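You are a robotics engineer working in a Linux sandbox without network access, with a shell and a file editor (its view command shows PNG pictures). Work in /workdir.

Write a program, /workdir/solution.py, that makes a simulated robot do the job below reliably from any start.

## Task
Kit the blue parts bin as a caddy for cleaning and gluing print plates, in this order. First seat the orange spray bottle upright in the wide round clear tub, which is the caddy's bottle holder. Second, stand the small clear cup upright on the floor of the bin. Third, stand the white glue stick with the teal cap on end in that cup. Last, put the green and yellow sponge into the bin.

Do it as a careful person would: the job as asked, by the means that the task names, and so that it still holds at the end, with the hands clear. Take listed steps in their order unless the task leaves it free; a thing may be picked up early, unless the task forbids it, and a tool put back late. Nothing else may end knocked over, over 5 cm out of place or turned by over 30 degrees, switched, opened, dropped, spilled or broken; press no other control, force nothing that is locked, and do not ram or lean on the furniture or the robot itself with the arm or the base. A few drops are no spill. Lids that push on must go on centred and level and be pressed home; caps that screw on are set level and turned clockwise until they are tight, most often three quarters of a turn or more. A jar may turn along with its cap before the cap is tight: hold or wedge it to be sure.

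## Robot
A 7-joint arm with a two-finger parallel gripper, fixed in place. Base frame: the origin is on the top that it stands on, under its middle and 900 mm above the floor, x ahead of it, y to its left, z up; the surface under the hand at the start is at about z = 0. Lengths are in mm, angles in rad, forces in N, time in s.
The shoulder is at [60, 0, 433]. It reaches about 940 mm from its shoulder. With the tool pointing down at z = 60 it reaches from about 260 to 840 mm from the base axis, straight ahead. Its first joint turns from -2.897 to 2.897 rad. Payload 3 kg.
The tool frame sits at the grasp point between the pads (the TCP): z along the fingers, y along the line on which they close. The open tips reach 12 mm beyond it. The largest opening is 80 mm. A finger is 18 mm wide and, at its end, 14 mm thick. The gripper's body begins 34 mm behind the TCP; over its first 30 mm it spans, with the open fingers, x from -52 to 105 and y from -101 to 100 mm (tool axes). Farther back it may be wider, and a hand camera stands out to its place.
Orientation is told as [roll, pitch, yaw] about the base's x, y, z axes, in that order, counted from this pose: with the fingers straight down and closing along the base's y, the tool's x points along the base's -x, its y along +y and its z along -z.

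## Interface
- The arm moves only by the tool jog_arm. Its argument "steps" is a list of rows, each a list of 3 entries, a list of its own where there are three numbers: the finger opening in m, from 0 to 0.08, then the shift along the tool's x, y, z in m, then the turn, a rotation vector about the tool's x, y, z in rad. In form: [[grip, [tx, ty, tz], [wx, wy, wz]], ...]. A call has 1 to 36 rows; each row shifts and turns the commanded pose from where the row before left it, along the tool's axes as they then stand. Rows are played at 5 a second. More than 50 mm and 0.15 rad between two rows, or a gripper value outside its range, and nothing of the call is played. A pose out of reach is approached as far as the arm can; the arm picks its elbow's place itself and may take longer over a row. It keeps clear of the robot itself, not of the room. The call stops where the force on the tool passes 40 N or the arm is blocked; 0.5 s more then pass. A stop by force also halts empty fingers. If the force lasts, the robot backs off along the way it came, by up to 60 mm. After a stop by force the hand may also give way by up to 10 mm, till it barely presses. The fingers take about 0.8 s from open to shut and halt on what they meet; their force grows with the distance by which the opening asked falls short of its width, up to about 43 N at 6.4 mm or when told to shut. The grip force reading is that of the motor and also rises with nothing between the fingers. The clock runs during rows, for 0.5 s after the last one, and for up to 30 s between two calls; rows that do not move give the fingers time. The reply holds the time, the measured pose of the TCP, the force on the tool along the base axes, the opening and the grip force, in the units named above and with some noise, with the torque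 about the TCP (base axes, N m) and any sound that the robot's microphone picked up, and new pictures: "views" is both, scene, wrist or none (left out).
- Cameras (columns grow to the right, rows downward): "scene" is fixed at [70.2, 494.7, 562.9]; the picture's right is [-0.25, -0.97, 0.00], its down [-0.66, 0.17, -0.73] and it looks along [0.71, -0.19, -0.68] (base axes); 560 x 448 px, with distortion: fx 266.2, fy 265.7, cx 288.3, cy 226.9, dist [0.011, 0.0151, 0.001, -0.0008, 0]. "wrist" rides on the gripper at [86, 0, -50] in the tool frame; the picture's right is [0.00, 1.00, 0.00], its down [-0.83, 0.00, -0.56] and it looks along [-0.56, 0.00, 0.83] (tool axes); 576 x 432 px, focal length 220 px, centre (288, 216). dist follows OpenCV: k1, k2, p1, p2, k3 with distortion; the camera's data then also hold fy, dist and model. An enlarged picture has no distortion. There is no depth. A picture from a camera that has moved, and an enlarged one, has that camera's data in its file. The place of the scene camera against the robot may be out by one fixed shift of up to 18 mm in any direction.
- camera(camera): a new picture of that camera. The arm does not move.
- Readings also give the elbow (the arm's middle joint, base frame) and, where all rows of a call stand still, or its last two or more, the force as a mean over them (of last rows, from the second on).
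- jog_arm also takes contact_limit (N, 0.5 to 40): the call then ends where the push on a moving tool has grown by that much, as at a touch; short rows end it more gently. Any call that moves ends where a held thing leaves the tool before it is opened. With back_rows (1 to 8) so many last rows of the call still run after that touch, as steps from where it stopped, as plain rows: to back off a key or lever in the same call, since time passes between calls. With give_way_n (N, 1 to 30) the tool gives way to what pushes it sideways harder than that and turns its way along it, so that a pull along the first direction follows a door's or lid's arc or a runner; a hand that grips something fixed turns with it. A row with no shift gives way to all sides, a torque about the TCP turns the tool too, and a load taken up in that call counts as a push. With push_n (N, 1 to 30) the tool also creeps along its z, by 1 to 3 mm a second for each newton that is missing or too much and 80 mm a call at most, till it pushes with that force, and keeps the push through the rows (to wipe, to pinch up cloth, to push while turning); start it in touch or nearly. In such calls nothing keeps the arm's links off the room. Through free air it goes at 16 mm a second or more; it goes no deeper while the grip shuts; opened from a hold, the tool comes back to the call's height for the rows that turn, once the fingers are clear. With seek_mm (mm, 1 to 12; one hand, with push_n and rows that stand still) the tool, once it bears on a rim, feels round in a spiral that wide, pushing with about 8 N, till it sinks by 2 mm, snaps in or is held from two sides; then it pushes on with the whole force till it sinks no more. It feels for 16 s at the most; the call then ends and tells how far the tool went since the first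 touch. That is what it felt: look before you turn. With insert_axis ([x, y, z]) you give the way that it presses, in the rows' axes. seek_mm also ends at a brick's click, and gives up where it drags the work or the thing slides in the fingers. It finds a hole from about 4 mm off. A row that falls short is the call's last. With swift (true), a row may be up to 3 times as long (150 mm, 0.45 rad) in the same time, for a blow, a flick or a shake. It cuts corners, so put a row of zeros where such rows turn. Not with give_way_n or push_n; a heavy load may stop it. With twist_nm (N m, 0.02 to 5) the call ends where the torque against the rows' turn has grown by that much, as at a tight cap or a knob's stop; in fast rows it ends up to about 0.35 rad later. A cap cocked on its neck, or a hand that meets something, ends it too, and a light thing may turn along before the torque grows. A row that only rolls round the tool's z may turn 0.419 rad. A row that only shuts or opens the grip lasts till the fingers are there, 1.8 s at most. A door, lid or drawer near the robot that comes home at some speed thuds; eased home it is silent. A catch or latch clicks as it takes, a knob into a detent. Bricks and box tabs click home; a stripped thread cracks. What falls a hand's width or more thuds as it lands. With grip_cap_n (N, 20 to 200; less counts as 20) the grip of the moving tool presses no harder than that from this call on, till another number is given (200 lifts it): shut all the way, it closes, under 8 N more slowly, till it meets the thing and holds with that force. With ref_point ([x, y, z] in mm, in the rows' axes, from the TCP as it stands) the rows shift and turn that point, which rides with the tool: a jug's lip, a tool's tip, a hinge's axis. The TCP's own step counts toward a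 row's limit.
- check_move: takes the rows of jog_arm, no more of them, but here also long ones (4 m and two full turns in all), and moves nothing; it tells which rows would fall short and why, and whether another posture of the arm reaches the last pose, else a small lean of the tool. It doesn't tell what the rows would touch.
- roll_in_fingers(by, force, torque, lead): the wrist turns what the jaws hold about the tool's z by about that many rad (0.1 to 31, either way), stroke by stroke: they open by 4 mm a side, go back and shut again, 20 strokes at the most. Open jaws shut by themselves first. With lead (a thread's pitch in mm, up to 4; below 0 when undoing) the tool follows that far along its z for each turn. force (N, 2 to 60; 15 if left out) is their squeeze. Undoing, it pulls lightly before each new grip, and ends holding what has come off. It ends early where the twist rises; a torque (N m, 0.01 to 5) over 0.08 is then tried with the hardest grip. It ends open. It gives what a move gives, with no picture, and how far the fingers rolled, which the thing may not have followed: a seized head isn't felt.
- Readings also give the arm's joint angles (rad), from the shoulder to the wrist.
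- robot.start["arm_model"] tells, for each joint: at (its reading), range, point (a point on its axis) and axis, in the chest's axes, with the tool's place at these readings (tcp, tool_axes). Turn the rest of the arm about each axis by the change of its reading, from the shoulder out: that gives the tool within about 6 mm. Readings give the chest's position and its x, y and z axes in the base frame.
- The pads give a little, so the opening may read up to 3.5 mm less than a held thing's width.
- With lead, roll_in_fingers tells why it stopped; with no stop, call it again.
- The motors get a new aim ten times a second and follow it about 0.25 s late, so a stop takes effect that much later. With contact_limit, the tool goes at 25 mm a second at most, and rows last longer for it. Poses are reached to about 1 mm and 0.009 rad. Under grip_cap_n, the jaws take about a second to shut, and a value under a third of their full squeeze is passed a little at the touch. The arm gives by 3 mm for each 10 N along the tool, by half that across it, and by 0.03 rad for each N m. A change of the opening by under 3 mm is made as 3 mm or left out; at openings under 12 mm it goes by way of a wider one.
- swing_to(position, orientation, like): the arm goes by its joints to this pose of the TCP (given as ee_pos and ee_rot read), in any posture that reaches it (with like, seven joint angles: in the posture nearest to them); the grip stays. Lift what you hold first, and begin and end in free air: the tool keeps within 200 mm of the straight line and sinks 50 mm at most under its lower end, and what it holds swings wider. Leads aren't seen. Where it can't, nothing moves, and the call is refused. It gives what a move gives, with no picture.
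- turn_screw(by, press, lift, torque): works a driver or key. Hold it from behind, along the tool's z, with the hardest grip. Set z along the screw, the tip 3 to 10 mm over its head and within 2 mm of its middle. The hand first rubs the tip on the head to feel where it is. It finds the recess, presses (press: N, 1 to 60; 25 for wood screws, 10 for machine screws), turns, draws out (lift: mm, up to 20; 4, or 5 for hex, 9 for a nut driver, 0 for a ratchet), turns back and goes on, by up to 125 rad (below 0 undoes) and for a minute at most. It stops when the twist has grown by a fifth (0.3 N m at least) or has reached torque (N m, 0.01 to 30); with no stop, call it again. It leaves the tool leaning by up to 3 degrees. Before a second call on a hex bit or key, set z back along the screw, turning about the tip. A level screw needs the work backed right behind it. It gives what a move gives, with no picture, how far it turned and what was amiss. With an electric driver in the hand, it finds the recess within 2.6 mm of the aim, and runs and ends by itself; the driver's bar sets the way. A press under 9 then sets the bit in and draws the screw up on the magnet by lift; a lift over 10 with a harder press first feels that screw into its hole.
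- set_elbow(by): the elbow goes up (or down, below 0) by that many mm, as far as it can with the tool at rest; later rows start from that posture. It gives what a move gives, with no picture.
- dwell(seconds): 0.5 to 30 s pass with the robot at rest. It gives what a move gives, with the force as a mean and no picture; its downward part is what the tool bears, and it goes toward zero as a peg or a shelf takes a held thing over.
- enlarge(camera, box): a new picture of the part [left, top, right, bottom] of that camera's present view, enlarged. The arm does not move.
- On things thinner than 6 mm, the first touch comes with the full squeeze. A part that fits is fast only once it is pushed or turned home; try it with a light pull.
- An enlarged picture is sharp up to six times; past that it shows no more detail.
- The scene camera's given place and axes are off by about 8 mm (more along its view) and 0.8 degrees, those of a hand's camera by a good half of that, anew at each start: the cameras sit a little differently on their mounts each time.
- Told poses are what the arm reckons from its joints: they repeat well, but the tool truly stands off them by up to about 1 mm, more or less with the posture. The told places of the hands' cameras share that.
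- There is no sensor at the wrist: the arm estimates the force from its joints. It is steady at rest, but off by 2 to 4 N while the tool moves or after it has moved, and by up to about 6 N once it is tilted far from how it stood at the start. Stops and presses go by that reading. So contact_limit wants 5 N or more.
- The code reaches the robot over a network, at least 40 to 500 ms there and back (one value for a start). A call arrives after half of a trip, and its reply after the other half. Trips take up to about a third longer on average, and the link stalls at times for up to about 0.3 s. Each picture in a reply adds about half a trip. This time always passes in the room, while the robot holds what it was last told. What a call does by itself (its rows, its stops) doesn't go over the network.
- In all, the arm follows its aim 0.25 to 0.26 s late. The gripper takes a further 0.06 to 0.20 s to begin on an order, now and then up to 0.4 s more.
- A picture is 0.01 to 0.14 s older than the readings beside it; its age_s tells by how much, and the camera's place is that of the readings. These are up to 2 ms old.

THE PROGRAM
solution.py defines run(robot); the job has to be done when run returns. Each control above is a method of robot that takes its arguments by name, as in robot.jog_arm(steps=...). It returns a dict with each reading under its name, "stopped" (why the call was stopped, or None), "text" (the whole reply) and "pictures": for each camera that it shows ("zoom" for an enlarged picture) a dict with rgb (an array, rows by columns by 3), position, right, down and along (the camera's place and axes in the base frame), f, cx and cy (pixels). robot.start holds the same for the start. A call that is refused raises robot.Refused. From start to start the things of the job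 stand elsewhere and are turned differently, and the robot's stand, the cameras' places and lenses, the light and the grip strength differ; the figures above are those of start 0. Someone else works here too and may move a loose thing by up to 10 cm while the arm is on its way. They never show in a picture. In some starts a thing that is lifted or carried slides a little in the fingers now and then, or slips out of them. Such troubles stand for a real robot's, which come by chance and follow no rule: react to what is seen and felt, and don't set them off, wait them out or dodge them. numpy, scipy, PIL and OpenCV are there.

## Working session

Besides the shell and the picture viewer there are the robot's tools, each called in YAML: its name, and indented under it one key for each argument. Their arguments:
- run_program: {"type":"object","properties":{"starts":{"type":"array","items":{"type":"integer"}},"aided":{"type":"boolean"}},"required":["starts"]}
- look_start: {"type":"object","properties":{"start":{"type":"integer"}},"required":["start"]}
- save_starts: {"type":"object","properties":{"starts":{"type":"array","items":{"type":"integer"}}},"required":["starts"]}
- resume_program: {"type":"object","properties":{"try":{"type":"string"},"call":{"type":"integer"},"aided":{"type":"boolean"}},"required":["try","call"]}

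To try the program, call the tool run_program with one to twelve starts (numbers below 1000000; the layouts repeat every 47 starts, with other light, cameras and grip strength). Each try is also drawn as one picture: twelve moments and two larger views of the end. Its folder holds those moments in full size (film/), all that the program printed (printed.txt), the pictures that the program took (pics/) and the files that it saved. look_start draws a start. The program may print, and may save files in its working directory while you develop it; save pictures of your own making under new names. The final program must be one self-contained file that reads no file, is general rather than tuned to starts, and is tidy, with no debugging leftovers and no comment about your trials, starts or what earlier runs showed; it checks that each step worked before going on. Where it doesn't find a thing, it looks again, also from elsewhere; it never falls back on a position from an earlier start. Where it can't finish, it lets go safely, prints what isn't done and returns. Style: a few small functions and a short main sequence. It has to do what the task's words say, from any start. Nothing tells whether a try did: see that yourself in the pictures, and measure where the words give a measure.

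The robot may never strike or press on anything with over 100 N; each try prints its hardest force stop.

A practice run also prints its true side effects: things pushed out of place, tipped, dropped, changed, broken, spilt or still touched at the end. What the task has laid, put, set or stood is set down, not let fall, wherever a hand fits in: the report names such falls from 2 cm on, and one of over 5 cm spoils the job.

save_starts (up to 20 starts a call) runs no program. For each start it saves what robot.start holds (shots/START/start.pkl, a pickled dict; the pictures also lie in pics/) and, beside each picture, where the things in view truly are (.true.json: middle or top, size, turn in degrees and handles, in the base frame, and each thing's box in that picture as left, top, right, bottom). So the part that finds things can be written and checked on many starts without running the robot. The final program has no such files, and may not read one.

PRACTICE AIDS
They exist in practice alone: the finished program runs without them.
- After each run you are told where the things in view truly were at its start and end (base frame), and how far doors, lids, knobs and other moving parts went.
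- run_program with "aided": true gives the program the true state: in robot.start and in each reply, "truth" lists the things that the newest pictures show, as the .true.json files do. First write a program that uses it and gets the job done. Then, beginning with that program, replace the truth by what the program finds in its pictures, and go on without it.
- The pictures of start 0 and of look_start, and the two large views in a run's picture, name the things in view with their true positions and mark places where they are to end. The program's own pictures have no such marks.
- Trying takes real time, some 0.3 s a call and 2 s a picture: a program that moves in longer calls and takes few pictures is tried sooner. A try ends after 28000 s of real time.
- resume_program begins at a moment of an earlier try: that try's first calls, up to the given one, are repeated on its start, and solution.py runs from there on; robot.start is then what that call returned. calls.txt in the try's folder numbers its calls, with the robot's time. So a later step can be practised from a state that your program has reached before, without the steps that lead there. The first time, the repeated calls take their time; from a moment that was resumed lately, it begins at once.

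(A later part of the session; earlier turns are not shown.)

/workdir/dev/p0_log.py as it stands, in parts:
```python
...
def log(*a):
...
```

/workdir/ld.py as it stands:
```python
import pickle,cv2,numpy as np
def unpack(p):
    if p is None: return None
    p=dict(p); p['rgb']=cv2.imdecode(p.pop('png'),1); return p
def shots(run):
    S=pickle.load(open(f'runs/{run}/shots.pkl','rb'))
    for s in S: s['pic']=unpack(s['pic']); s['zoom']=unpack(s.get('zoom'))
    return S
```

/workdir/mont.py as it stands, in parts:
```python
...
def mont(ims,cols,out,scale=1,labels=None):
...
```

run_program:
  starts: [10,30,27,6,14,21,22,35,38,42,45,24]
  aided: true

```text
start 10: the program ran to its end; ended at 108 s after 69 calls; force stops 0; side effects: bead cup tipped; picture: runs/011_start10/film.png
truly, at the start (base frame, mm): alcohol spray bottle middle [279.0, 188.0, 112.0], turned -112.0 degrees; sample tub middle [636.0, 212.0, 45.0], turned -135.0 degrees; rinsing cup middle [488.0, 515.0, 43.0], turned 106.0 degrees; glue stick middle [233.0, 245.0, 49.0], turned 53.0 degrees; sponge middle [437.0, 255.0, 16.0]; parts bin middle [672.0, 248.0, 63.0], turned -45.0 degrees; small spray bottle trigger middle [290.0, 216.0, 180.0], turned to -0.0 degrees (shut 0.0, open 20.0); chick figurine middle [532.0, 289.0, 20.0], turned -105.0 degrees; sanding block middle [424.0, 113.0, 15.0], turned -47.0 degrees; fox figurine middle [563.0, 327.0, 25.0], turned -145.0 degrees; penguin figurine middle [606.0, 368.0, 27.0], turned -115.0 degrees
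truly, at the end (base frame, mm): alcohol spray bottle middle [634.0, 203.0, 120.0], turned 120.0 degrees; sample tub middle [636.0, 212.0, 45.0], turned -135.0 degrees; rinsing cup middle [398.0, 472.0, 33.0], turned 115.0 degrees; glue stick middle [233.0, 245.0, 49.0], turned 53.0 degrees; sponge middle [437.0, 255.0, 16.0]; parts bin middle [672.0, 248.0, 63.0], turned -45.0 degrees; gnome figurine middle [648.0, 405.0, 37.0], turned -150.0 degrees; penguin figurine middle [606.0, 368.0, 27.0], turned -115.0 degrees; fox figurine middle [563.0, 327.0, 25.0], turned -145.0 degrees; owl figurine middle [684.0, 446.0, 30.0], turned -125.0 degrees; small spray bottle trigger middle [650.0, 177.0, 188.0], turned to -0.0 degrees (shut 0.0, open 20.0); chick figurine middle [532.0, 289.0, 20.0], turned -105.0 degrees
truly, parts that move: small spray bottle trigger turns from 0 (shut) to 20 (open) degrees: -0 at the start, -0 to -0 on the way, -0 at the end; kitchen scale tare button slides from 0 (shut) to 2 (open) mm: -0 at the start, -0 to -0 on the way, -0 at the end
Not done: tipped

start 30: the program ran to its end; ended at 463 s after 220 calls; force stops 0; side effects: none; picture: runs/011_start30/film.png
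truly, at the start (base frame, mm): alcohol spray bottle middle [597.0, 698.0, 112.0], turned 178.0 degrees; sample tub middle [778.0, 354.0, 45.0], turned -135.0 degrees; rinsing cup middle [462.0, 434.0, 43.0], turned 27.0 degrees; sample bin top [813.0, 389.0, 4.0], turned -45.0 degrees; glue stick middle [282.0, 158.0, 49.0], turned 139.0 degrees; sponge middle [595.0, 393.0, 16.0]; parts bin middle [813.0, 389.0, 63.0], turned -45.0 degrees
truly, at the end (base frame, mm): alcohol spray bottle middle [809.0, 389.0, 120.0], turned -150.0 degrees; sample tub middle [806.0, 382.0, 45.0], turned -132.0 degrees; rinsing cup middle [703.0, 331.0, 47.0], turned 149.0 degrees; glue stick middle [708.0, 326.0, 57.0], turned -45.0 degrees; sponge middle [753.0, 292.0, 52.0]; parts bin middle [779.0, 366.0, 63.0], turned -45.0 degrees; small spray bottle trigger middle [835.0, 404.0, 188.0], turned to -0.0 degrees (shut 0.0, open 20.0); printed box lid middle [685.0, 219.0, 11.0], turned -135.0 degrees; scrap tin middle [803.0, 173.0, 30.0], turned -135.0 degrees; print offcut middle [793.0, 191.0, 9.0], turned -135.0 degrees; chick figurine middle [673.0, 430.0, 20.0], turned -105.0 degrees; print offcut middle [803.0, 173.0, 9.0], turned -129.0 degrees; fox figurine middle [705.0, 468.0, 25.0], turned -145.0 degrees; penguin figurine middle [748.0, 509.0, 27.0], turned -115.0 degrees; sanding block middle [566.0, 255.0, 15.0], turned -47.0 degrees; squirrel figurine middle [611.0, 119.0, 28.0], turned 175.0 degrees
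truly, parts that move: green sun gear turns from 0 (shut) to 360 (open) degrees: 0 at the start, 0 to 0 on the way, 0 at the end; green gear turns from 0 (shut) to 360 (open) degrees: -0 at the start, -0 to -0 on the way, -0 at the end; kitchen scale tare button slides from 0 (shut) to 2 (open) mm: -0 at the start, -0 to -0 on the way, -0 at the end; green gear turns from 0 (shut) to 360 (open) degrees: -0 at the start, -0 to -0 on the way, -0 at the end; green gear turns from 0 (shut) to 360 (open) degrees: -0 at the start, -0 to -0 on the way, -0 at the end; green planet carrier turns from 0 (shut) to 360 (open) degrees: 0 at the start, 0 to 0 on the way, 0 at the end; small spray bottle trigger turns from 0 (shut) to 20 (open) degrees: -0 at the start, -0 to -0 on the way, -0 at the end; dryer lid turns from 0 (shut) to 100 (open) degrees: -0 at the start, -0 to -0 on the way, -0 at the end

start 27: the program ran to its end; ended at 313 s after 189 calls; force stops 0; side effects: none; picture: runs/011_start27/film.png
truly, at the start (base frame, mm): alcohol spray bottle middle [313.0, 329.0, 112.0], turned 62.0 degrees; sample tub middle [778.0, 354.0, 45.0], turned -135.0 degrees; rinsing cup middle [515.0, 388.0, 43.0], turned 51.0 degrees; sample bin top [813.0, 389.0, 4.0], turned -45.0 degrees; glue stick middle [321.0, 229.0, 49.0], turned 122.0 degrees; sponge middle [629.0, 347.0, 16.0]; parts bin middle [813.0, 389.0, 63.0], turned -45.0 degrees; kitchen scale middle [470.0, 81.0, 9.0], turned -135.0 degrees; kitchen scale tare button middle [371.0, 103.0, 19.0], slid to -0.0 (shut 0.0, open 2.0); small spray bottle trigger middle [298.0, 302.0, 180.0], turned to -0.0 degrees (shut 0.0, open 20.0); cracked print middle [370.0, 2.0, 14.0], turned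 -155.0 degrees; toy sailboat middle [425.0, -51.0, 24.0], turned -125.0 degrees; squirrel figurine middle [611.0, 119.0, 28.0], turned 175.0 degrees; cracked print middle [314.0, 58.0, 17.0], turned -120.0 degrees; plastic scraper middle [521.0, 203.0, 6.0], turned -135.0 degrees; dryer lid middle [361.0, -219.0, 110.0], turned to -0.0 degrees (shut 0.0, open 100.0)
truly, at the end (base frame, mm): alcohol spray bottle middle [810.0, 387.0, 120.0], turned -165.0 degrees; sample tub middle [806.0, 380.0, 45.0], turned -124.0 degrees; rinsing cup middle [703.0, 335.0, 47.0], turned 179.0 degrees; glue stick middle [707.0, 330.0, 57.0], turned 135.0 degrees; sponge middle [754.0, 300.0, 52.0]; parts bin middle [778.0, 367.0, 63.0], turned -45.0 degrees; small spray bottle trigger middle [840.0, 395.0, 188.0], turned to -0.0 degrees (shut 0.0, open 20.0); printed box lid middle [685.0, 219.0, 11.0], turned -135.0 degrees; scrap tin middle [803.0, 173.0, 30.0], turned -135.0 degrees; chick figurine middle [673.0, 430.0, 20.0], turned -105.0 degrees; fox figurine middle [705.0, 468.0, 25.0], turned -145.0 degrees; penguin figurine middle [748.0, 509.0, 27.0], turned -115.0 degrees; sanding block middle [566.0, 255.0, 15.0], turned -47.0 degrees; gnome figurine middle [789.0, 547.0, 37.0], turned -150.0 degrees; squirrel figurine middle [611.0, 119.0, 28.0], turned 175.0 degrees; plastic mug middle [816.0, 47.0, 55.0], turned 165.0 degrees
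truly, parts that move: kitchen scale tare button slides from 0 (shut) to 2 (open) mm: -0 at the start, -0 to -0 on the way, -0 at the end; small spray bottle trigger turns from 0 (shut) to 20 (open) degrees: -0 at the start, -0 to -0 on the way, -0 at the end; dryer lid turns from 0 (shut) to 100 (open) degrees: -0 at the start, -0 to -0 on the way, -0 at the end; green gear turns from 0 (shut) to 360 (open) degrees: -0 at the start, -0 to -0 on the way, -0 at the end; green gear turns from 0 (shut) to 360 (open) degrees: -0 at the start, -0 to -0 on the way, -0 at the end; green gear turns from 0 (shut) to 360 (open) degrees: -0 at the start, -0 to -0 on the way, -0 at the end; green gear turns from 0 (shut) to 360 (open) degrees: -0 at the start, -0 to -0 on the way, -0 at the end; green sun gear turns from 0 (shut) to 360 (open) degrees: 0 at the start, 0 to 0 on the way, 0 at the end

start 6: the program ran to its end; ended at 121 s after 67 calls; force stops 0; side effects: bead cup tipped; picture: runs/011_start6/film.png
truly, at the start (base frame, mm): alcohol spray bottle middle [351.0, 45.0, 112.0], turned -70.0 degrees; sample tub middle [550.0, -300.0, 45.0], turned -180.0 degrees; rinsing cup middle [698.0, 7.0, 43.0], turned 174.0 degrees; sample bin top [600.0, -300.0, 4.0], turned -90.0 degrees; glue stick middle [272.0, -77.0, 49.0], turned 168.0 degrees; sponge middle [438.0, -150.0, 16.0]; parts bin middle [600.0, -300.0, 63.0], turned -90.0 degrees; squirrel figurine middle [266.0, -348.0, 28.0], turned 130.0 degrees; plastic scraper middle [262.0, -225.0, 6.0], turned 180.0 degrees; sanding block middle [330.0, -220.0, 15.0], turned -92.0 degrees; kitchen scale middle [140.0, -275.0, 9.0], turned 180.0 degrees; printed box lid middle [400.0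, -330.0, 11.0], turned -180.0 degrees; filament spool middle [130.0, -520.0, 34.0], turned -160.0 degrees; scrap tin middle [440.0, -445.0, 30.0], turned -180.0 degrees; plastic mug middle [361.0, -544.0, 55.0], turned 120.0 degrees; print offcut middle [446.0, -426.0, 9.0], turned -180.0 degrees
truly, at the end (base frame, mm): alcohol spray bottle middle [548.0, -292.0, 120.0], turned -105.0 degrees; sample tub middle [550.0, -300.0, 45.0], turned 180.0 degrees; rinsing cup middle [1219.0, 795.0, -867.0], turned -151.0 degrees; sample bin top [600.0, -300.0, 4.0], turned -90.0 degrees; glue stick middle [272.0, -77.0, 49.0], turned 168.0 degrees; sponge middle [438.0, -150.0, 16.0]; parts bin middle [600.0, -300.0, 63.0], turned -90.0 degrees; gnome figurine middle [695.0, -172.0, 37.0], turned 165.0 degrees; owl figurine middle [749.0, -168.0, 30.0], turned -170.0 degrees; penguin figurine middle [639.0, -169.0, 27.0], turned -160.0 degrees; fox figurine middle [579.0, -167.0, 25.0], turned 170.0 degrees
truly, parts that move: small spray bottle trigger turns from 0 (shut) to 20 (open) degrees: -0 at the start, -0 to -0 on the way, -0 at the end; kitchen scale tare button slides from 0 (shut) to 2 (open) mm: -0 at the start, -0 to -0 on the way, -0 at the end
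Not done: tipped

start 14: the program ran to its end; ended at 298 s after 166 calls; force stops 0; side effects: sponge was dropped, not set down; sponge was let fall 18 cm into its place; picture: runs/011_start14/film.png
truly, at the start (base frame, mm): alcohol spray bottle middle [739.0, 60.0, 112.0], turned -126.0 degrees; sample tub middle [600.0, -300.0, 45.0], turned -180.0 degrees; rinsing cup middle [535.0, -41.0, 43.0], turned 18.0 degrees; sample bin top [650.0, -300.0, 4.0], turned -90.0 degrees; glue stick middle [268.0, 26.0, 49.0], turned 10.0 degrees; sponge middle [401.0, -80.0, 16.0]; parts bin middle [650.0, -300.0, 63.0], turned -90.0 degrees; squirrel figurine middle [316.0, -348.0, 28.0], turned 130.0 degrees; kitchen scale middle [190.0, -275.0, 9.0], turned 180.0 degrees; plastic scraper middle [312.0, -225.0, 6.0], turned 180.0 degrees; sanding block middle [380.0, -220.0, 15.0], turned -92.0 degrees; kitchen scale tare button middle [135.0, -189.0, 19.0], slid to -0.0 (shut 0.0, open 2.0); filament spool middle [180.0, -520.0, 34.0], turned -160.0 degrees; filament spool middle [450.0, -596.0, 563.0], turned -180.0 degrees; printed box lid middle [450.0, -330.0, 11.0], turned -180.0 degrees; plastic mug middle [411.0, -544.0, 55.0], turned 120.0 degrees
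truly, at the end (base frame, mm): alcohol spray bottle middle [593.0, -305.0, 120.0], turned 77.0 degrees; sample tub middle [600.0, -300.0, 45.0], turned -180.0 degrees; rinsing cup middle [717.0, -271.0, 47.0], turned 135.0 degrees; sample bin top [650.0, -300.0, 4.0], turned -90.0 degrees; glue stick middle [717.0, -276.0, 57.0], turned -150.0 degrees; sponge middle [710.0, -344.0, 52.0]; parts bin middle [650.0, -300.0, 63.0], turned -90.0 degrees; small spray bottle trigger middle [586.0, -335.0, 188.0], turned to -0.0 degrees (shut 0.0, open 20.0); gnome figurine middle [745.0, -172.0, 37.0], turned 165.0 degrees; penguin figurine middle [689.0, -169.0, 27.0], turned -160.0 degrees; fox figurine middle [629.0, -167.0, 25.0], turned 170.0 degrees; chick figurine middle [580.0, -172.0, 20.0], turned -150.0 degrees; owl figurine middle [799.0, -168.0, 30.0], turned -170.0 degrees; filament spool middle [450.0, -596.0, 563.0], turned -180.0 degrees; scrap tin middle [490.0, -445.0, 30.0], turned -180.0 degrees; printed box lid middle [450.0, -330.0, 11.0], turned -180.0 degrees
truly, parts that move: kitchen scale tare button slides from 0 (shut) to 2 (open) mm: -0 at the start, -0 to -0 on the way, -0 at the end; small spray bottle trigger turns from 0 (shut) to 20 (open) degrees: -0 at the start, -0 to -0 on the way, -0 at the end

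start 21: the program ran to its end; ended at 164 s after 95 calls; force stops 0; side effects: bead cup tipped; picture: runs/011_start21/film.png
truly, at the start (base frame, mm): alcohol spray bottle middle [765.0, -52.0, 112.0], turned 31.0 degrees; sample tub middle [700.0, -300.0, 45.0], turned 180.0 degrees; rinsing cup middle [921.0, -35.0, 43.0], turned 69.0 degrees; sample bin top [750.0, -300.0, 4.0], turned -90.0 degrees; glue stick middle [297.0, -130.0, 49.0], turned 89.0 degrees; sponge middle [590.0, -200.0, 16.0]; parts bin middle [750.0, -300.0, 63.0], turned -90.0 degrees; plastic scraper middle [412.0, -225.0, 6.0], turned 180.0 degrees; kitchen scale tare button middle [235.0, -189.0, 19.0], slid to -0.0 (shut 0.0, open 2.0); kitchen scale middle [290.0, -275.0, 9.0], turned 180.0 degrees; sanding block middle [480.0, -220.0, 15.0], turned -92.0 degrees
truly, at the end (base frame, mm): alcohol spray bottle middle [692.0, -307.0, 120.0], turned 75.0 degrees; sample tub middle [700.0, -300.0, 45.0], turned 180.0 degrees; rinsing cup middle [700.0, 82.0, 32.0], turned 177.0 degrees; glue stick middle [297.0, -130.0, 49.0], turned 89.0 degrees; sponge middle [590.0, -200.0, 16.0]; parts bin middle [750.0, -300.0, 63.0], turned -90.0 degrees; fox figurine middle [729.0, -168.0, 25.0], turned 170.0 degrees; chick figurine middle [680.0, -172.0, 20.0], turned -150.0 degrees; penguin figurine middle [789.0, -169.0, 27.0], turned -160.0 degrees; gnome figurine middle [845.0, -172.0, 37.0], turned 165.0 degrees; small spray bottle trigger middle [684.0, -337.0, 188.0], turned to -0.0 degrees (shut 0.0, open 20.0); owl figurine middle [899.0, -168.0, 30.0], turned -170.0 degrees; sanding block middle [480.0, -220.0, 15.0], turned -92.0 degrees
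truly, parts that move: kitchen scale tare button slides from 0 (shut) to 2 (open) mm: -0 at the start, -0 to -0 on the way, -0 at the end; small spray bottle trigger turns from 0 (shut) to 20 (open) degrees: -0 at the start, -0 to -0 on the way, -0 at the end
Not done: tipped

start 22: the program ran to its end; ended at 284 s after 159 calls; force stops 0; side effects: none; picture: runs/011_start22/film.png
truly, at the start (base frame, mm): alcohol spray bottle middle [486.0, 391.0, 112.0], turned 42.0 degrees; sample tub middle [636.0, 212.0, 45.0], turned -135.0 degrees; rinsing cup middle [430.0, 277.0, 43.0], turned -51.0 degrees; sample bin top [672.0, 247.0, 4.0], turned -45.0 degrees; glue stick middle [272.0, 331.0, 49.0], turned -8.0 degrees; sponge middle [327.0, 194.0, 16.0]; parts bin middle [672.0, 247.0, 63.0], turned -45.0 degrees; small spray bottle trigger middle [464.0, 371.0, 180.0], turned to -0.0 degrees (shut 0.0, open 20.0); chick figurine middle [532.0, 289.0, 20.0], turned -105.0 degrees; fox figurine middle [564.0, 327.0, 25.0], turned -145.0 degrees; sanding block middle [424.0, 113.0, 15.0], turned -47.0 degrees; penguin figurine middle [607.0, 368.0, 27.0], turned -115.0 degrees; printed box lid middle [552.0, 85.0, 11.0], turned -135.0 degrees; gnome figurine middle [648.0, 405.0, 37.0], turned -150.0 degrees
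truly, at the end (base frame, mm): alcohol spray bottle middle [635.0, 203.0, 120.0], turned 120.0 degrees; sample tub middle [636.0, 212.0, 45.0], turned -135.0 degrees; rinsing cup middle [698.0, 315.0, 47.0], turned 160.0 degrees; glue stick middle [703.0, 311.0, 57.0], turned -105.0 degrees; sponge middle [717.0, 259.0, 52.0]; parts bin middle [672.0, 247.0, 63.0], turned -45.0 degrees; small spray bottle trigger middle [651.0, 176.0, 188.0], turned to -0.0 degrees (shut 0.0, open 20.0); gnome figurine middle [648.0, 405.0, 37.0], turned -150.0 degrees; penguin figurine middle [607.0, 368.0, 27.0], turned -115.0 degrees; fox figurine middle [564.0, 327.0, 25.0], turned -145.0 degrees; chick figurine middle [532.0, 289.0, 20.0], turned -105.0 degrees; owl figurine middle [684.0, 446.0, 30.0], turned -125.0 degrees; scrap tin middle [661.0, 32.0, 30.0], turned -135.0 degrees; printed box lid middle [552.0, 85.0, 11.0], turned -135.0 degrees; print offcut middle [661.0, 32.0, 9.0], turned -129.0 degrees; large printer plug middle [1013.0, 105.0, 128.0], turned -135.0 degrees
truly, parts that move: small spray bottle trigger turns from 0 (shut) to 20 (open) degrees: -0 at the start, -0 to -0 on the way, -0 at the end; kitchen scale tare button slides from 0 (shut) to 2 (open) mm: -0 at the start, -0 to -0 on the way, -0 at the end

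start 35: the program ran to its end; ended at 348 s after 191 calls; force stops 0; side effects: none; picture: runs/011_start35/film.png
truly, at the start (base frame, mm): alcohol spray bottle middle [478.0, 465.0, 112.0], turned -87.0 degrees; sample tub middle [707.0, 283.0, 45.0], turned -135.0 degrees; rinsing cup middle [698.0, 586.0, 43.0], turned 131.0 degrees; glue stick middle [317.0, 163.0, 49.0], turned -64.0 degrees; sponge middle [559.0, 276.0, 16.0]; parts bin middle [742.0, 318.0, 63.0], turned -45.0 degrees; small spray bottle trigger middle [477.0, 495.0, 180.0], turned to -0.0 degrees (shut 0.0, open 20.0)
truly, at the end (base frame, mm): alcohol spray bottle middle [707.0, 275.0, 120.0], turned 120.0 degrees; sample tub middle [707.0, 283.0, 45.0], turned -135.0 degrees; rinsing cup middle [771.0, 387.0, 47.0], turned 118.0 degrees; glue stick middle [775.0, 383.0, 57.0], turned 90.0 degrees; sponge middle [790.0, 327.0, 52.0]; parts bin middle [742.0, 318.0, 63.0], turned -45.0 degrees; small spray bottle trigger middle [722.0, 248.0, 188.0], turned to -0.0 degrees (shut 0.0, open 20.0); gnome figurine middle [719.0, 476.0, 37.0], turned -150.0 degrees; penguin figurine middle [677.0, 439.0, 27.0], turned -115.0 degrees; fox figurine middle [634.0, 398.0, 25.0], turned -145.0 degrees; chick figurine middle [602.0, 359.0, 20.0], turned -105.0 degrees; owl figurine middle [755.0, 517.0, 30.0], turned -125.0 degrees; scrap tin middle [732.0, 103.0, 30.0], turned -135.0 degrees; print offcut middle [723.0, 120.0, 9.0], turned -135.0 degrees; printed box lid middle [622.0, 156.0, 11.0], turned -135.0 degrees; print offcut middle [732.0, 103.0, 9.0], turned -129.0 degrees
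truly, parts that move: small spray bottle trigger turns from 0 (shut) to 20 (open) degrees: -0 at the start, -0 to -0 on the way, -0 at the end; kitchen scale tare button slides from 0 (shut) to 2 (open) mm: -0 at the start, -0 to -0 on the way, -0 at the end

start 38: the program ran to its end; ended at 315 s after 161 calls; force stops 0; side effects: none; picture: runs/011_start38/film.png
truly, at the start (base frame, mm): alcohol spray bottle middle [294.0, 56.0, 112.0], turned 152.0 degrees; sample tub middle [600.0, -300.0, 45.0], turned 180.0 degrees; rinsing cup middle [644.0, 44.0, 43.0], turned 153.0 degrees; sample bin top [650.0, -300.0, 4.0], turned -90.0 degrees; glue stick middle [270.0, -53.0, 49.0], turned 55.0 degrees; sponge middle [440.0, -42.0, 16.0]; parts bin middle [650.0, -300.0, 63.0], turned -90.0 degrees; small spray bottle trigger middle [321.0, 41.0, 180.0], turned to -0.0 degrees (shut 0.0, open 20.0)
truly, at the end (base frame, mm): alcohol spray bottle middle [592.0, -304.0, 120.0], turned 77.0 degrees; sample tub middle [600.0, -300.0, 45.0], turned -180.0 degrees; rinsing cup middle [716.0, -271.0, 47.0], turned 135.0 degrees; glue stick middle [714.0, -276.0, 57.0], turned -74.0 degrees; sponge middle [692.0, -321.0, 52.0]; parts bin middle [650.0, -300.0, 63.0], turned -90.0 degrees; small spray bottle trigger middle [585.0, -334.0, 188.0], turned to -0.0 degrees (shut 0.0, open 20.0); gnome figurine middle [745.0, -172.0, 37.0], turned 165.0 degrees; penguin figurine middle [689.0, -169.0, 27.0], turned -160.0 degrees; fox figurine middle [629.0, -168.0, 25.0], turned 170.0 degrees; chick figurine middle [580.0, -172.0, 20.0], turned -150.0 degrees; owl figurine middle [799.0, -168.0, 30.0], turned -170.0 degrees; scrap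 tin middle [490.0, -445.0, 30.0], turned 180.0 degrees; print offcut middle [496.0, -426.0, 9.0], turned 180.0 degrees; printed box lid middle [450.0, -330.0, 11.0], turned 180.0 degrees; print offcut middle [490.0, -445.0, 9.0], turned -174.0 degrees
truly, parts that move: small spray bottle trigger turns from 0 (shut) to 20 (open) degrees: -0 at the start, -0 to -0 on the way, -0 at the end; kitchen scale tare button slides from 0 (shut) to 2 (open) mm: -0 at the start, -0 to -0 on the way, -0 at the end; green gear turns from 0 (shut) to 360 (open) degrees: -0 at the start, -0 to -0 on the way, -0 at the end; green sun gear turns from 0 (shut) to 360 (open) degrees: 0 at the start, 0 to 0 on the way, 0 at the end

start 42: the program ran to its end; ended at 378 s after 210 calls; force stops 0; side effects: none; picture: runs/011_start42/film.png
truly, at the start (base frame, mm): alcohol spray bottle middle [559.0, 512.0, 112.0], turned -133.0 degrees; sample tub middle [672.0, 248.0, 45.0], turned -135.0 degrees; rinsing cup middle [610.0, 656.0, 43.0], turned 138.0 degrees; sample bin top [707.0, 283.0, 4.0], turned -45.0 degrees; glue stick middle [508.0, 385.0, 49.0], turned -34.0 degrees; sponge middle [474.0, 267.0, 16.0]; parts bin middle [707.0, 283.0, 63.0], turned -45.0 degrees; squirrel figurine middle [505.0, 13.0, 28.0], turned 175.0 degrees; kitchen scale middle [364.0, -25.0, 9.0], turned -135.0 degrees; filament spool middle [530.0, -205.0, 34.0], turned -115.0 degrees; filament spool middle [775.0, -68.0, 563.0], turned -135.0 degrees; plastic scraper middle [415.0, 97.0, 6.0], turned -135.0 degrees; toy sailboat middle [319.0, -157.0, 24.0], turned -125.0 degrees; kitchen scale tare button middle [264.0, -3.0, 19.0], slid to -0.0 (shut 0.0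, open 2.0); sanding block middle [460.0, 149.0, 15.0], turned -47.0 degrees; cracked print middle [264.0, -104.0, 14.0], turned -155.0 degrees
truly, at the end (base frame, mm): alcohol spray bottle middle [671.0, 241.0, 120.0], turned 120.0 degrees; sample tub middle [672.0, 248.0, 45.0], turned -135.0 degrees; rinsing cup middle [734.0, 351.0, 47.0], turned 180.0 degrees; glue stick middle [739.0, 347.0, 57.0], turned -180.0 degrees; sponge middle [753.0, 297.0, 52.0]; parts bin middle [707.0, 283.0, 63.0], turned -45.0 degrees; small spray bottle trigger middle [686.0, 214.0, 188.0], turned to -0.0 degrees (shut 0.0, open 20.0); gnome figurine middle [683.0, 441.0, 37.0], turned -150.0 degrees; penguin figurine middle [642.0, 403.0, 27.0], turned -115.0 degrees; fox figurine middle [599.0, 362.0, 25.0], turned -145.0 degrees; chick figurine middle [567.0, 324.0, 20.0], turned -105.0 degrees; owl figurine middle [719.0, 482.0, 30.0], turned -125.0 degrees; scrap tin middle [696.0, 67.0, 30.0], turned -135.0 degrees; printed box lid middle [587.0, 120.0, 11.0], turned -135.0 degrees; print offcut middle [696.0, 67.0, 9.0], turned -129.0 degrees; large printer plug middle [1048.0, 140.0, 128.0], turned -135.0 degrees
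truly, parts that move: kitchen scale tare button slides from 0 (shut) to 2 (open) mm: -0 at the start, -0 to -0 on the way, -0 at the end; small spray bottle trigger turns from 0 (shut) to 20 (open) degrees: -0 at the start, -0 to -0 on the way, -0 at the end

start 45: the program ran to its end; ended at 328 s after 160 calls; force stops 0; side effects: none; picture: runs/011_start45/film.png
truly, at the start (base frame, mm): alcohol spray bottle middle [435.0, 515.0, 112.0], turned 0.0 degrees; sample tub middle [601.0, 177.0, 45.0], turned -135.0 degrees; rinsing cup middle [455.0, 354.0, 43.0], turned 109.0 degrees; sample bin top [636.0, 212.0, 4.0], turned -45.0 degrees; glue stick middle [412.0, 187.0, 49.0], turned 48.0 degrees; sponge middle [296.0, 339.0, 16.0]; parts bin middle [636.0, 212.0, 63.0], turned -45.0 degrees; chick figurine middle [496.0, 253.0, 20.0], turned -105.0 degrees; fox figurine middle [528.0, 291.0, 25.0], turned -145.0 degrees; small spray bottle trigger middle [404.0, 515.0, 180.0], turned to -0.0 degrees (shut 0.0, open 20.0); penguin figurine middle [571.0, 332.0, 27.0], turned -115.0 degrees; gnome figurine middle [613.0, 370.0, 37.0], turned -150.0 degrees; printed box lid middle [516.0, 49.0, 11.0], turned -135.0 degrees; sanding block middle [389.0, 78.0, 15.0], turned -47.0 degrees; owl figurine middle [649.0, 411.0, 30.0], turned -125.0 degrees; scrap tin middle [626.0, -4.0, 30.0], turned -135.0 degrees
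truly, at the end (base frame, mm): alcohol spray bottle middle [599.0, 170.0, 120.0], turned 120.0 degrees; sample tub middle [601.0, 177.0, 45.0], turned -135.0 degrees; rinsing cup middle [662.0, 279.0, 47.0], turned -180.0 degrees; glue stick middle [666.0, 275.0, 57.0], turned 85.0 degrees; sponge middle [680.0, 225.0, 52.0]; parts bin middle [636.0, 212.0, 63.0], turned -45.0 degrees; small spray bottle trigger middle [614.0, 144.0, 188.0], turned to -0.0 degrees (shut 0.0, open 20.0); gnome figurine middle [613.0, 370.0, 37.0], turned -150.0 degrees; penguin figurine middle [571.0, 332.0, 27.0], turned -115.0 degrees; fox figurine middle [528.0, 291.0, 25.0], turned -145.0 degrees; chick figurine middle [496.0, 253.0, 20.0], turned -105.0 degrees; owl figurine middle [649.0, 411.0, 30.0], turned -125.0 degrees; scrap tin middle [626.0, -4.0, 30.0], turned -135.0 degrees; printed box lid middle [516.0, 49.0, 11.0], turned -135.0 degrees; print offcut middle [626.0, -4.0, 9.0], turned -129.0 degrees; large printer plug middle [977.0, 69.0, 128.0], turned -135.0 degrees
truly, parts that move: small spray bottle trigger turns from 0 (shut) to 20 (open) degrees: -0 at the start, -0 to -0 on the way, -0 at the end

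start 24: the program ran to its end; ended at 290 s after 149 calls; force stops 0; side effects: none; picture: runs/011_start24/film.png
truly, at the start (base frame, mm): alcohol spray bottle middle [461.0, -383.0, 112.0], turned 79.0 degrees; sample tub middle [283.0, -707.0, 45.0], turned 135.0 degrees; rinsing cup middle [686.0, -597.0, 43.0], turned -19.0 degrees; sample bin top [318.0, -742.0, 4.0], turned -135.0 degrees; glue stick middle [208.0, -211.0, 49.0], turned 143.0 degrees; sponge middle [310.0, -523.0, 16.0]; parts bin middle [318.0, -742.0, 63.0], turned -135.0 degrees; small spray bottle trigger middle [455.0, -413.0, 180.0], turned to -0.0 degrees (shut 0.0, open 20.0)
truly, at the end (base frame, mm): alcohol spray bottle middle [253.0, -677.0, 120.0], turned 30.0 degrees; sample tub middle [260.0, -677.0, 45.0], turned 138.0 degrees; rinsing cup middle [368.0, -735.0, 47.0], turned -116.0 degrees; glue stick middle [260.0, -453.0, 13.0], turned -15.0 degrees; sponge middle [311.0, -520.0, 16.0]; parts bin middle [298.0, -707.0, 63.0], turned -135.0 degrees; small spray bottle trigger middle [226.0, -692.0, 188.0], turned to -0.0 degrees (shut 0.0, open 20.0); sanding block middle [180.0, -494.0, 15.0], turned -135.0 degrees; chick figurine middle [359.0, -602.0, 20.0], turned 165.0 degrees
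truly, parts that move: small spray bottle trigger turns from 0 (shut) to 20 (open) degrees: -0 at the start, -0 to -0 on the way, -0 at the end; kitchen scale tare button slides from 0 (shut) to 2 (open) mm: -0 at the start, -0 to -0 on the way, -0 at the end; green gear turns from 0 (shut) to 360 (open) degrees: -0 at the start, -0 to -0 on the way, -0 at the end; green gear turns from 0 (shut) to 360 (open) degrees: -0 at the start, -0 to -0 on the way, -0 at the end; green gear turns from 0 (shut) to 360 (open) degrees: -0 at the start, -0 to -0 on the way, -0 at the end; green sun gear turns from 0 (shut) to 360 (open) degrees: 0 at the start, 0 to 0 on the way, 0 at the end; green planet carrier turns from 0 (shut) to 360 (open) degrees: 0 at the start, 0 to 0 on the way, 0 at the end
Not done: tipped
```

```bash
cd /workdir && cat > slides.py <<'EOF'
import sys,re,glob,ast
import numpy as np
for d in sorted(glob.glob('runs/'+sys.argv[1]+'*')):
    L=open(d+'/log.txt').read().split('\n'); out=[]; cur=None
    for i,l in enumerate(L):
        if l.startswith('  grasp'): g=l
        if l.startswith('GRIP'): cur=[l[5:]]; out.append(cur); base=None; tg=re.findall(r't=([\d.]+)',L[i-1])[0]; cur.append('t'+tg)
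        m=re.match(r'look (lifted|carried|down|lost) .* tilt (\S+) .* in tool (\[.*\]) w (\S+)',l)
        if m and cur is not None: cur.append(f"{m[1][:3]}{[round(v) for v in ast.literal_eval(m[3])]}t{m[2][:2]}".replace(' ',''))
        if 'left the tool' in l: cur.append('LEFT '+re.search(r't=\S+ p=\[.*?\]',l)[0]+re.search(r'row \d+',l)[0])
        if l.startswith('look hover') and float(re.search(r'shift (\S+)',l)[1])>3: out.append(['  moved',l[11:22],re.search(r'shift (\S+)',l)[1]])
        if l.startswith('look near') and float(re.search(r'shift (\S+)',l)[1])>3: out.append(['  moved NEAR',l[10:22],re.search(r'shift (\S+)',l)[1]])
        if 'MOVED' in l and 'tub' not in l: out.append([l[:90]])
    print(d[5:]); [print('   ',*o) for o in out if not o[0].startswith('bin')]
EOF
python3 slides.py 011
```

```text
011_start10
    spray bottle 24.0 t47.6 lif[-63,0,195]t0 car[-64,-1,195]t0 dow[-63,1,195]t0
    cup 3.5 t96.6 lif[0,-31,87]t4 LEFT t=100.7 p=[453.7, 506.0, 317.5]row 9 car[16,51,326]t87 los[18,62,329]t86
011_start14
    spray bottle 24.0 t50.5 lif[0,0,200]t0 car[1,0,200]t0 dow[1,0,200]t0
    cup 3.5 t97.8 lif[0,-30,86]t4 car[0,-31,86]t4 dow[0,-31,86]t4
    glue stick 23.7 t144.7 lif[-42,0,86]t0 car[-42,0,86]t0 dow[-42,0,86]t0
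    sponge 25.3 t214.5 lif[-26,0,20]tNo car[-27,0,20]tNo dow[-25,0,20]tNo
    sponge 9.3 t274.7 lif[17,0,46]tNo car[18,0,47]tNo dow[18,-1,47]tNo
011_start21
    spray bottle 24.1 t54.1 lif[1,1,226]t1 car[2,0,232]t0 dow[2,0,232]t0
    cup 4.8 t95.6 lif[46,-32,69]t1 car[47,-32,70]t2 dow[46,-32,70]t1
    cup 4.1 t152.1 lif[-8,-30,87]t3 LEFT t=155.5 p=[695.2, 21.7, 221.3]row 5 car[-28,61,236]t87 los[-28,61,236]t87
011_start22
    spray bottle 24.1 t45.5 lif[0,-1,199]t0 car[0,1,200]t0 dow[0,1,200]t0
    cup 4.6 t91.0 lif[0,-31,86]t3 car[0,-30,87]t4 dow[-1,-30,88]t4
    glue stick 23.8 t141.1 lif[0,0,96]t1 car[0,0,96]t1 dow[0,0,96]t0
    sponge 23.1 t194.2 lif[-30,1,16]tNo car[-28,0,18]tNo dow[-28,0,18]tNo
    sponge 7.9 t254.2 lif[17,2,47]tNo car[16,1,48]tNo dow[16,1,47]tNo
011_start24
    spray bottle 24.0 t104.8 lif[0,-2,225]t1 car[0,1,230]t0 dow[0,0,230]t0
    cup 5.2 t163.0 lif[-59,-33,60]t1 car[-61,-30,62]t4 dow[-58,-31,60]t1
    cup 3.8 t219.0 lif[0,-31,87]t4 car[0,-31,87]t4 dow[0,-31,86]t4
    glue stick 24.0 t271.4 lif[-16,0,95]t0 LEFT t=280.8 p=[310.5, -451.8, 356.5]row 32 car[-12,-2,362]t90 los[-12,-2,362]t90
       MOVED sponge [310.0, -523.0, 16.0] rpy[0.0, 0.0, 6.4] [311.0, -519.0, 16.0] rpy[0.0, 0.
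011_start27
       MOVED sponge [629.0, 347.0, 16.0] rpy[0.0, 0.0, 55.1] [616.0, 348.0, 16.0] rpy[0.0, 0.0
    spray bottle 24.0 t88.5 lif[-63,-1,196]t0 car[-65,0,196]t1 dow[-64,0,196]t0
    cup 4.6 t136.0 lif[-7,31,86]t3 car[-7,31,87]t4 dow[-8,30,86]t4
    glue stick 23.8 t184.7 lif[0,1,96]t1 car[0,1,96]t0 dow[0,0,96]t0
    sponge 22.9 t230.3 lif[-30,0,17]tNo car[-29,1,17]tNo dow[-29,1,17]tNo
    sponge 8.5 t282.5 lif[26,1,44]tNo car[26,1,43]tNo dow[26,1,43]tNo
011_start30
    spray bottle 23.9 t117.8 lif[-164,0,125]t0 car[-164,1,126]t0 dow[-164,0,124]t0
    spray bottle 23.9 t176.1 lif[63,1,195]t0 car[64,-1,194]t0 dow[64,-1,195]t0
    cup 4.8 t243.6 lif[-7,31,87]t4 car[-6,30,88]t4 dow[-6,30,88]t4
    glue stick 23.9 t305.9 lif[8,0,96]t1 car[8,0,96]t1 dow[7,0,96]t0
    sponge 23.2 t362.5 lif[-29,-1,16]tNo car[-29,0,16]tNo dow[-28,0,16]tNo
    sponge 8.5 t425.8 lif[20,0,45]tNo car[21,0,46]tNo dow[21,1,45]tNo
011_start35
    spray bottle 24.0 t52.6 lif[0,-1,199]t0 car[0,0,199]t0 dow[1,1,198]t0
    cup 5.1 t110.5 lif[-59,-32,61]t2 car[-60,-31,62]t3 dow[-58,-32,60]t1
    cup 3.4 t156.6 lif[-8,-30,86]t3 car[-7,-30,86]t4 dow[-6,-31,85]t4
    glue stick 24.1 t208.9 lif[-17,0,95]t0 car[-16,0,94]t0 dow[-16,-1,95]t0
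    sponge 24.1 t262.9 lif[-31,0,11]tNo car[-29,1,12]tNo dow[-29,0,12]tNo
    sponge 7.9 t316.3 lif[17,0,47]tNo car[17,1,47]tNo dow[17,0,47]tNo
011_start38
    spray bottle 23.9 t52.2 lif[-120,0,173]t0 car[-121,0,173]t0 dow[-121,0,174]t0
    cup 3.4 t109.3 lif[0,-31,87]t4 car[-1,-31,87]t4 dow[-1,-32,87]t4
    glue stick 23.9 t158.8 lif[-43,0,86]t1 car[-44,-1,85]t1 dow[-43,-1,86]t1
       MOVED spray bottle [593.9, -296.8, 8.0] rpy[0.0, 0.0, -105.0] [589.9, -296.8, 7.0] rpy[
    sponge 22.8 t224.0 lif[-31,1,11]tNo car[-31,0,12]tNo dow[-30,1,12]tNo
    sponge 8.0 t283.5 lif[18,0,47]tNo car[17,-2,49]tNo dow[17,-1,48]tNo
011_start42
    spray bottle 23.9 t45.5 lif[1,-1,201]t0 car[0,0,200]t0 dow[0,1,200]t0
    cup 4.7 t89.8 lif[47,29,72]t4 car[48,30,72]t4 dow[45,31,70]t1
    cup 3.4 t149.6 lif[0,-30,87]t4 car[0,-30,93]t4 dow[0,-31,91]t2
    glue stick 23.9 t204.4 LEFT t=205.7 p=[508.0, 385.0, 126.3]row 4 lif[-1,1,126]t0 car[-1,1,126]t0 los[-1,1,126]t0
    glue stick 23.9 t224.5 lif[1,0,96]t0 car[0,0,96]t0 dow[0,0,98]t0
    sponge 22.9 t287.8 lif[-32,0,12]tNo car[-32,0,12]tNo dow[-31,0,12]tNo
    sponge 8.3 t349.2 lif[17,0,46]tNo car[17,0,47]tNo dow[17,0,47]tNo
011_start45
    spray bottle 23.9 t59.1 lif[1,0,200]t0 car[1,0,200]t0 dow[1,-1,200]t0
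    cup 3.4 t120.2 lif[-1,-30,87]t4 car[-1,-30,86]t4 dow[-1,-31,87]t4
    glue stick 23.9 t166.8 lif[0,0,96]t0 car[0,0,96]t0 dow[0,0,96]t0
    sponge 23.9 t220.2 lif[-24,0,20]tNo car[-24,0,20]tNo dow[-23,0,20]tNo
    sponge 8.4 t290.9 lif[18,2,47]tNo car[17,1,47]tNo dow[17,1,47]tNo
011_start6
    spray bottle 24.0 t61.3 lif[65,0,194]t0 car[65,1,195]t0 dow[65,0,194]t0
    cup 4.0 t107.3 lif[0,-32,87]t4 LEFT t=112.0 p=[683.8, 38.1, 335.4]row 10 car[-221,363,1179]t7 los[-797,468,1247]t86
```

```bash
cd /workdir
tail -32 runs/011_start14/log.txt | sed -E 's/ q=\[[^]]*\]//; s/ r=\[[^]]*\]//' | grep -v "travel err" | cut -c1-170 | head -24; echo; grep -n -B12 -A3 "MOVED spray" runs/011_start38/log.txt | sed -E 's/ q=\[[^]]*\]//' | cut -c1-200; grep "grasp" runs/011_start38/log.txt
python3 - <<'EOF'
from ld import *; from mont import mont
S=shots('011_start14'); ims=[s['pic']['rgb'][...,::-1] for s in S[-4:-1]]
S=shots('011_start38'); ims+=[s['pic']['rgb'][...,::-1] for s in S if s['tag'] in('down glue stick','after glue stick')]
ims.append(cv2.resize(cv2.imread('runs/011_start24/film.png')[600:,:640],(576,360)))
mont(ims,3,'v.png',0.9)
EOF
```

```text
   jog 1 {'grip_cap_n': 20} t=273.6 p=[586.7, 1.2, 93.5] F=[-0.5, 0.4, 1.1] w=9.3 ff=16.0
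   jog 2 {} t=274.7 p=[586.7, 1.2, 93.5] F=[-0.4, 0.4, 1.1] w=9.3 ff=16.5
GRIP sponge 9.3
   jog 4 {} t=276.1 p=[586.7, 1.2, 124.3] F=[0.1, -0.8, -0.2] w=9.3 ff=16.4
look lifted sponge [599.0, -11.0, 78.0] rpy[-133.7, -90.0, 0.0] tilt None shift 30.0 in tool [17.3, -0.1, 46.3] w 9.3
   jog 34 {} t=282.5 p=[676.5, -299.0, 350.8] F=[0.9, 0.1, 0.5] w=9.3 ff=16.3 TEXT out of reach, approached as far as the arm can: row 28 (row 28: joint 1, 7 at its end (
   jog 5 {} t=283.3 p=[676.1, -299.3, 341.8] F=[1.0, -0.7, 0.3] w=9.3 ff=16.0 TEXT out of reach, approached as far as the arm can: row 1 (row 1: joint 1, 7 at its end (1 
look carried sponge [693.0, -305.0, 295.0] rpy[-105.6, -90.0, 0.0] tilt None shift 377.3 in tool [17.7, -0.2, 46.9] w 9.3
set down sponge [676.6, -319.6, 98.0] rpy[180.0, 0.0, -15.0] short by 5.0 room [-3.   8.9]
   jog 8 {} t=284.3 p=[676.0, -299.5, 334.8] F=[0.6, -0.5, 0.0] w=9.3 ff=16.4 TEXT out of reach, approached as far as the arm can: row 1 (row 1: joint 1, 7 at its end (1 
   jog 21 {'contact_limit': 10} t=285.5 p=[675.6, -299.7, 325.8] F=[0.4, 0.2, 0.3] w=9.3 ff=16.2 TEXT out of reach, approached as far as the arm can: row 2 (row 2: joint 
   jog 36 {'contact_limit': 8} t=287.2 p=[675.5, -298.4, 310.2] F=[0.4, -0.6, 0.5] w=9.3 ff=16.2 TEXT out of reach, approached as far as the arm can: row 5 (row 5: joint 
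   jog 20 {'contact_limit': 8} t=288.8 p=[674.9, -298.1, 294.8] F=[0.9, -0.8, 1.2] w=9.3 ff=16.6 TEXT out of reach, approached as far as the arm can: row 5 (row 5: joint 
look down sponge [692.0, -304.0, 248.0] rpy[-106.7, -90.0, 0.0] tilt None shift 47.0 in tool [17.9, -0.9, 46.9] w 9.3
   jog 1 {'grip_cap_n': 200} t=290.1 p=[675.0, -298.0, 294.9] F=[0.3, -0.8, 1.0] w=46.1 ff=0.0 TEXT heard: thud
   jog 2 {} t=291.1 p=[675.0, -298.0, 294.9] F=[0.3, -0.9, 1.1] w=46.1 ff=0.0
   jog 4 {} t=292.6 p=[674.9, -297.8, 324.7] F=[-0.6, 0.0, -0.3] w=46.1 ff=0.1
   jog 9 {} t=294.0 p=[675.8, -300.8, 306.9] F=[0.1, -0.2, 1.5] w=46.1 ff=0.0 TEXT out of reach, approached as far as the arm can: row 4 (row 4: joint 1, 7 at its end (1 
   jog 5 {} t=294.8 p=[675.2, -299.9, 300.1] F=[0.2, 0.1, 1.7] w=46.1 ff=0.0 TEXT out of reach, approached as far as the arm can: row 1 (row 1: joint 1, 7 at its end (1 i
look after sponge [710.0, -344.0, 52.0] rpy[95.4, -90.0, 0.0] tilt None shift 26.2 in tool [46.7, 22.5, 249.0] w 46.1
   jog 8 {} t=297.3 p=[675.5, -300.0, 380.0] F=[1.1, -0.4, 0.3] w=46.1 ff=0.0
   jog 1 {} t=298.2 p=[675.6, -300.0, 379.9] F=[1.1, -0.5, 0.3] w=46.1 ff=0.1
look end bin [650.0, -300.0, 0.0] rpy[0.0, 0.0, -90.0] tilt 0 shift 0.0 in tool [-24.3, -5.4, 379.9] w 46.1
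END spray bottle [-2.3, -55.3, 8.0] rpy[0.0, 0.0, -13.0] 0

93-GRIP glue stick 23.9
94-   jog 4 {} t=160.3 p=[269.4, -52.8, 126.0] r=[0.005, 0.453, -0.344] F=[-1.0, 0.6, -0.2] w=23.9 ff=23.6
95-look lifted glue stick [270.0, -53.0, 30.0] rpy[0.0, 0.0, 55.0] tilt 1 shift 30.0 in tool [-42.6, -0.4, 86.0] w 23.9
96-   jog 36 {} t=168.7 p=[660.8, -239.8, 355.5] r=[0.004, 0.452, -2.323] F=[-2.2, 0.5, -0.5] w=23.9 ff=22.7
97-   jog 12 {} t=171.8 p=[716.2, -277.4, 263.7] r=[0.002, 0.454, -2.619] F=[-1.6, 0.3, -0.9] w=23.9 ff=23.7
98-   jog 1 {} t=172.8 p=[716.1, -277.1, 263.9] r=[0.002, 0.454, -2.619] F=[-1.5, 0.3, -1.0] w=23.9 ff=23.5
99-   travel err 0.2 model [[0.64 0.65 1.69]]
100-look carried glue stick [714.0, -277.0, 168.0] rpy[0.0, 0.0, -75.0] tilt 1 shift 516.1 in tool [-43.6, -1.3, 85.4] w 23.9
101-set down glue stick [716.0, -277.0, 104.0] rpy[180.0, -26.0, 30.0] short by 2.0 room [0.2 5.9]
102-   jog 2 {} t=174.2 p=[716.0, -277.0, 245.0] r=[0.002, 0.454, -2.619] F=[-1.1, 0.0, -1.4] w=23.9 ff=23.0
103-   jog 11 {'contact_limit': 10} t=179.2 p=[715.6, -276.4, 138.1] r=[-0.005, 0.452, -2.616] F=[-1.1, -1.3, 0.0] w=23.9 ff=23.6
104-   jog 9 {'contact_limit': 8} t=181.8 p=[716.1, -277.4, 106.3] r=[0.0, 0.456, -2.616] F=[-1.3, -0.7, 0.2] w=23.9 ff=23.1
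105:   MOVED spray bottle [593.9, -296.8, 8.0] rpy[0.0, 0.0, -105.0] [589.9, -296.8, 7.0] rpy[0.0, 0.0, -105.0]
106-look down glue stick [715.0, -277.0, 10.0] rpy[0.0, 0.0, -75.0] tilt 1 shift 158.0 in tool [-43.1, -0.9, 86.1] w 23.9
107-   jog 1 {'grip_cap_n': 200} t=183.3 p=[716.1, -277.3, 106.3] r=[0.0, 0.456, -2.616] F=[-1.3, -0.8, 0.1] w=30.0 ff=0.0
108-   jog 2 {} t=184.4 p=[716.1, -277.3, 106.3] r=[0.0, 0.456, -2.616] F=[-1.3, -0.7, 0.1] w=30.0 ff=0.0
  grasp [0.0, 0.0, 212.0] rpy[180.0, -35.0, 180.0] goal in bin [-1.3, -54.8, 8.0] rpy[0.0, 0.0, -15.0] True
  grasp [0.0, 34.5, 82.0] rpy[180.0, 0.0, 180.0] goal in bin [-31.0, 69.0, 4.0] rpy[0.0, 0.0, -135.0] True
  grasp [0.0, 0.0, 96.0] rpy[180.0, -26.0, 180.0] goal in bin [-23.0, 66.0, 8.0] rpy[0.0, 0.0, -60.0] True
  grasp [30.0, 0.0, 7.0] rpy[180.0, 0.0, -0.0] goal in bin [-290.0, -50.0, 48.0] rpy[-30.0, -90.0, 0.0] False
  grasp [46.0, -17.0, 0.0] rpy[-90.0, 0.0, 90.0] goal in bin [24.0, 43.0, 52.0] rpy[-15.0, -90.0, 0.0] True
```

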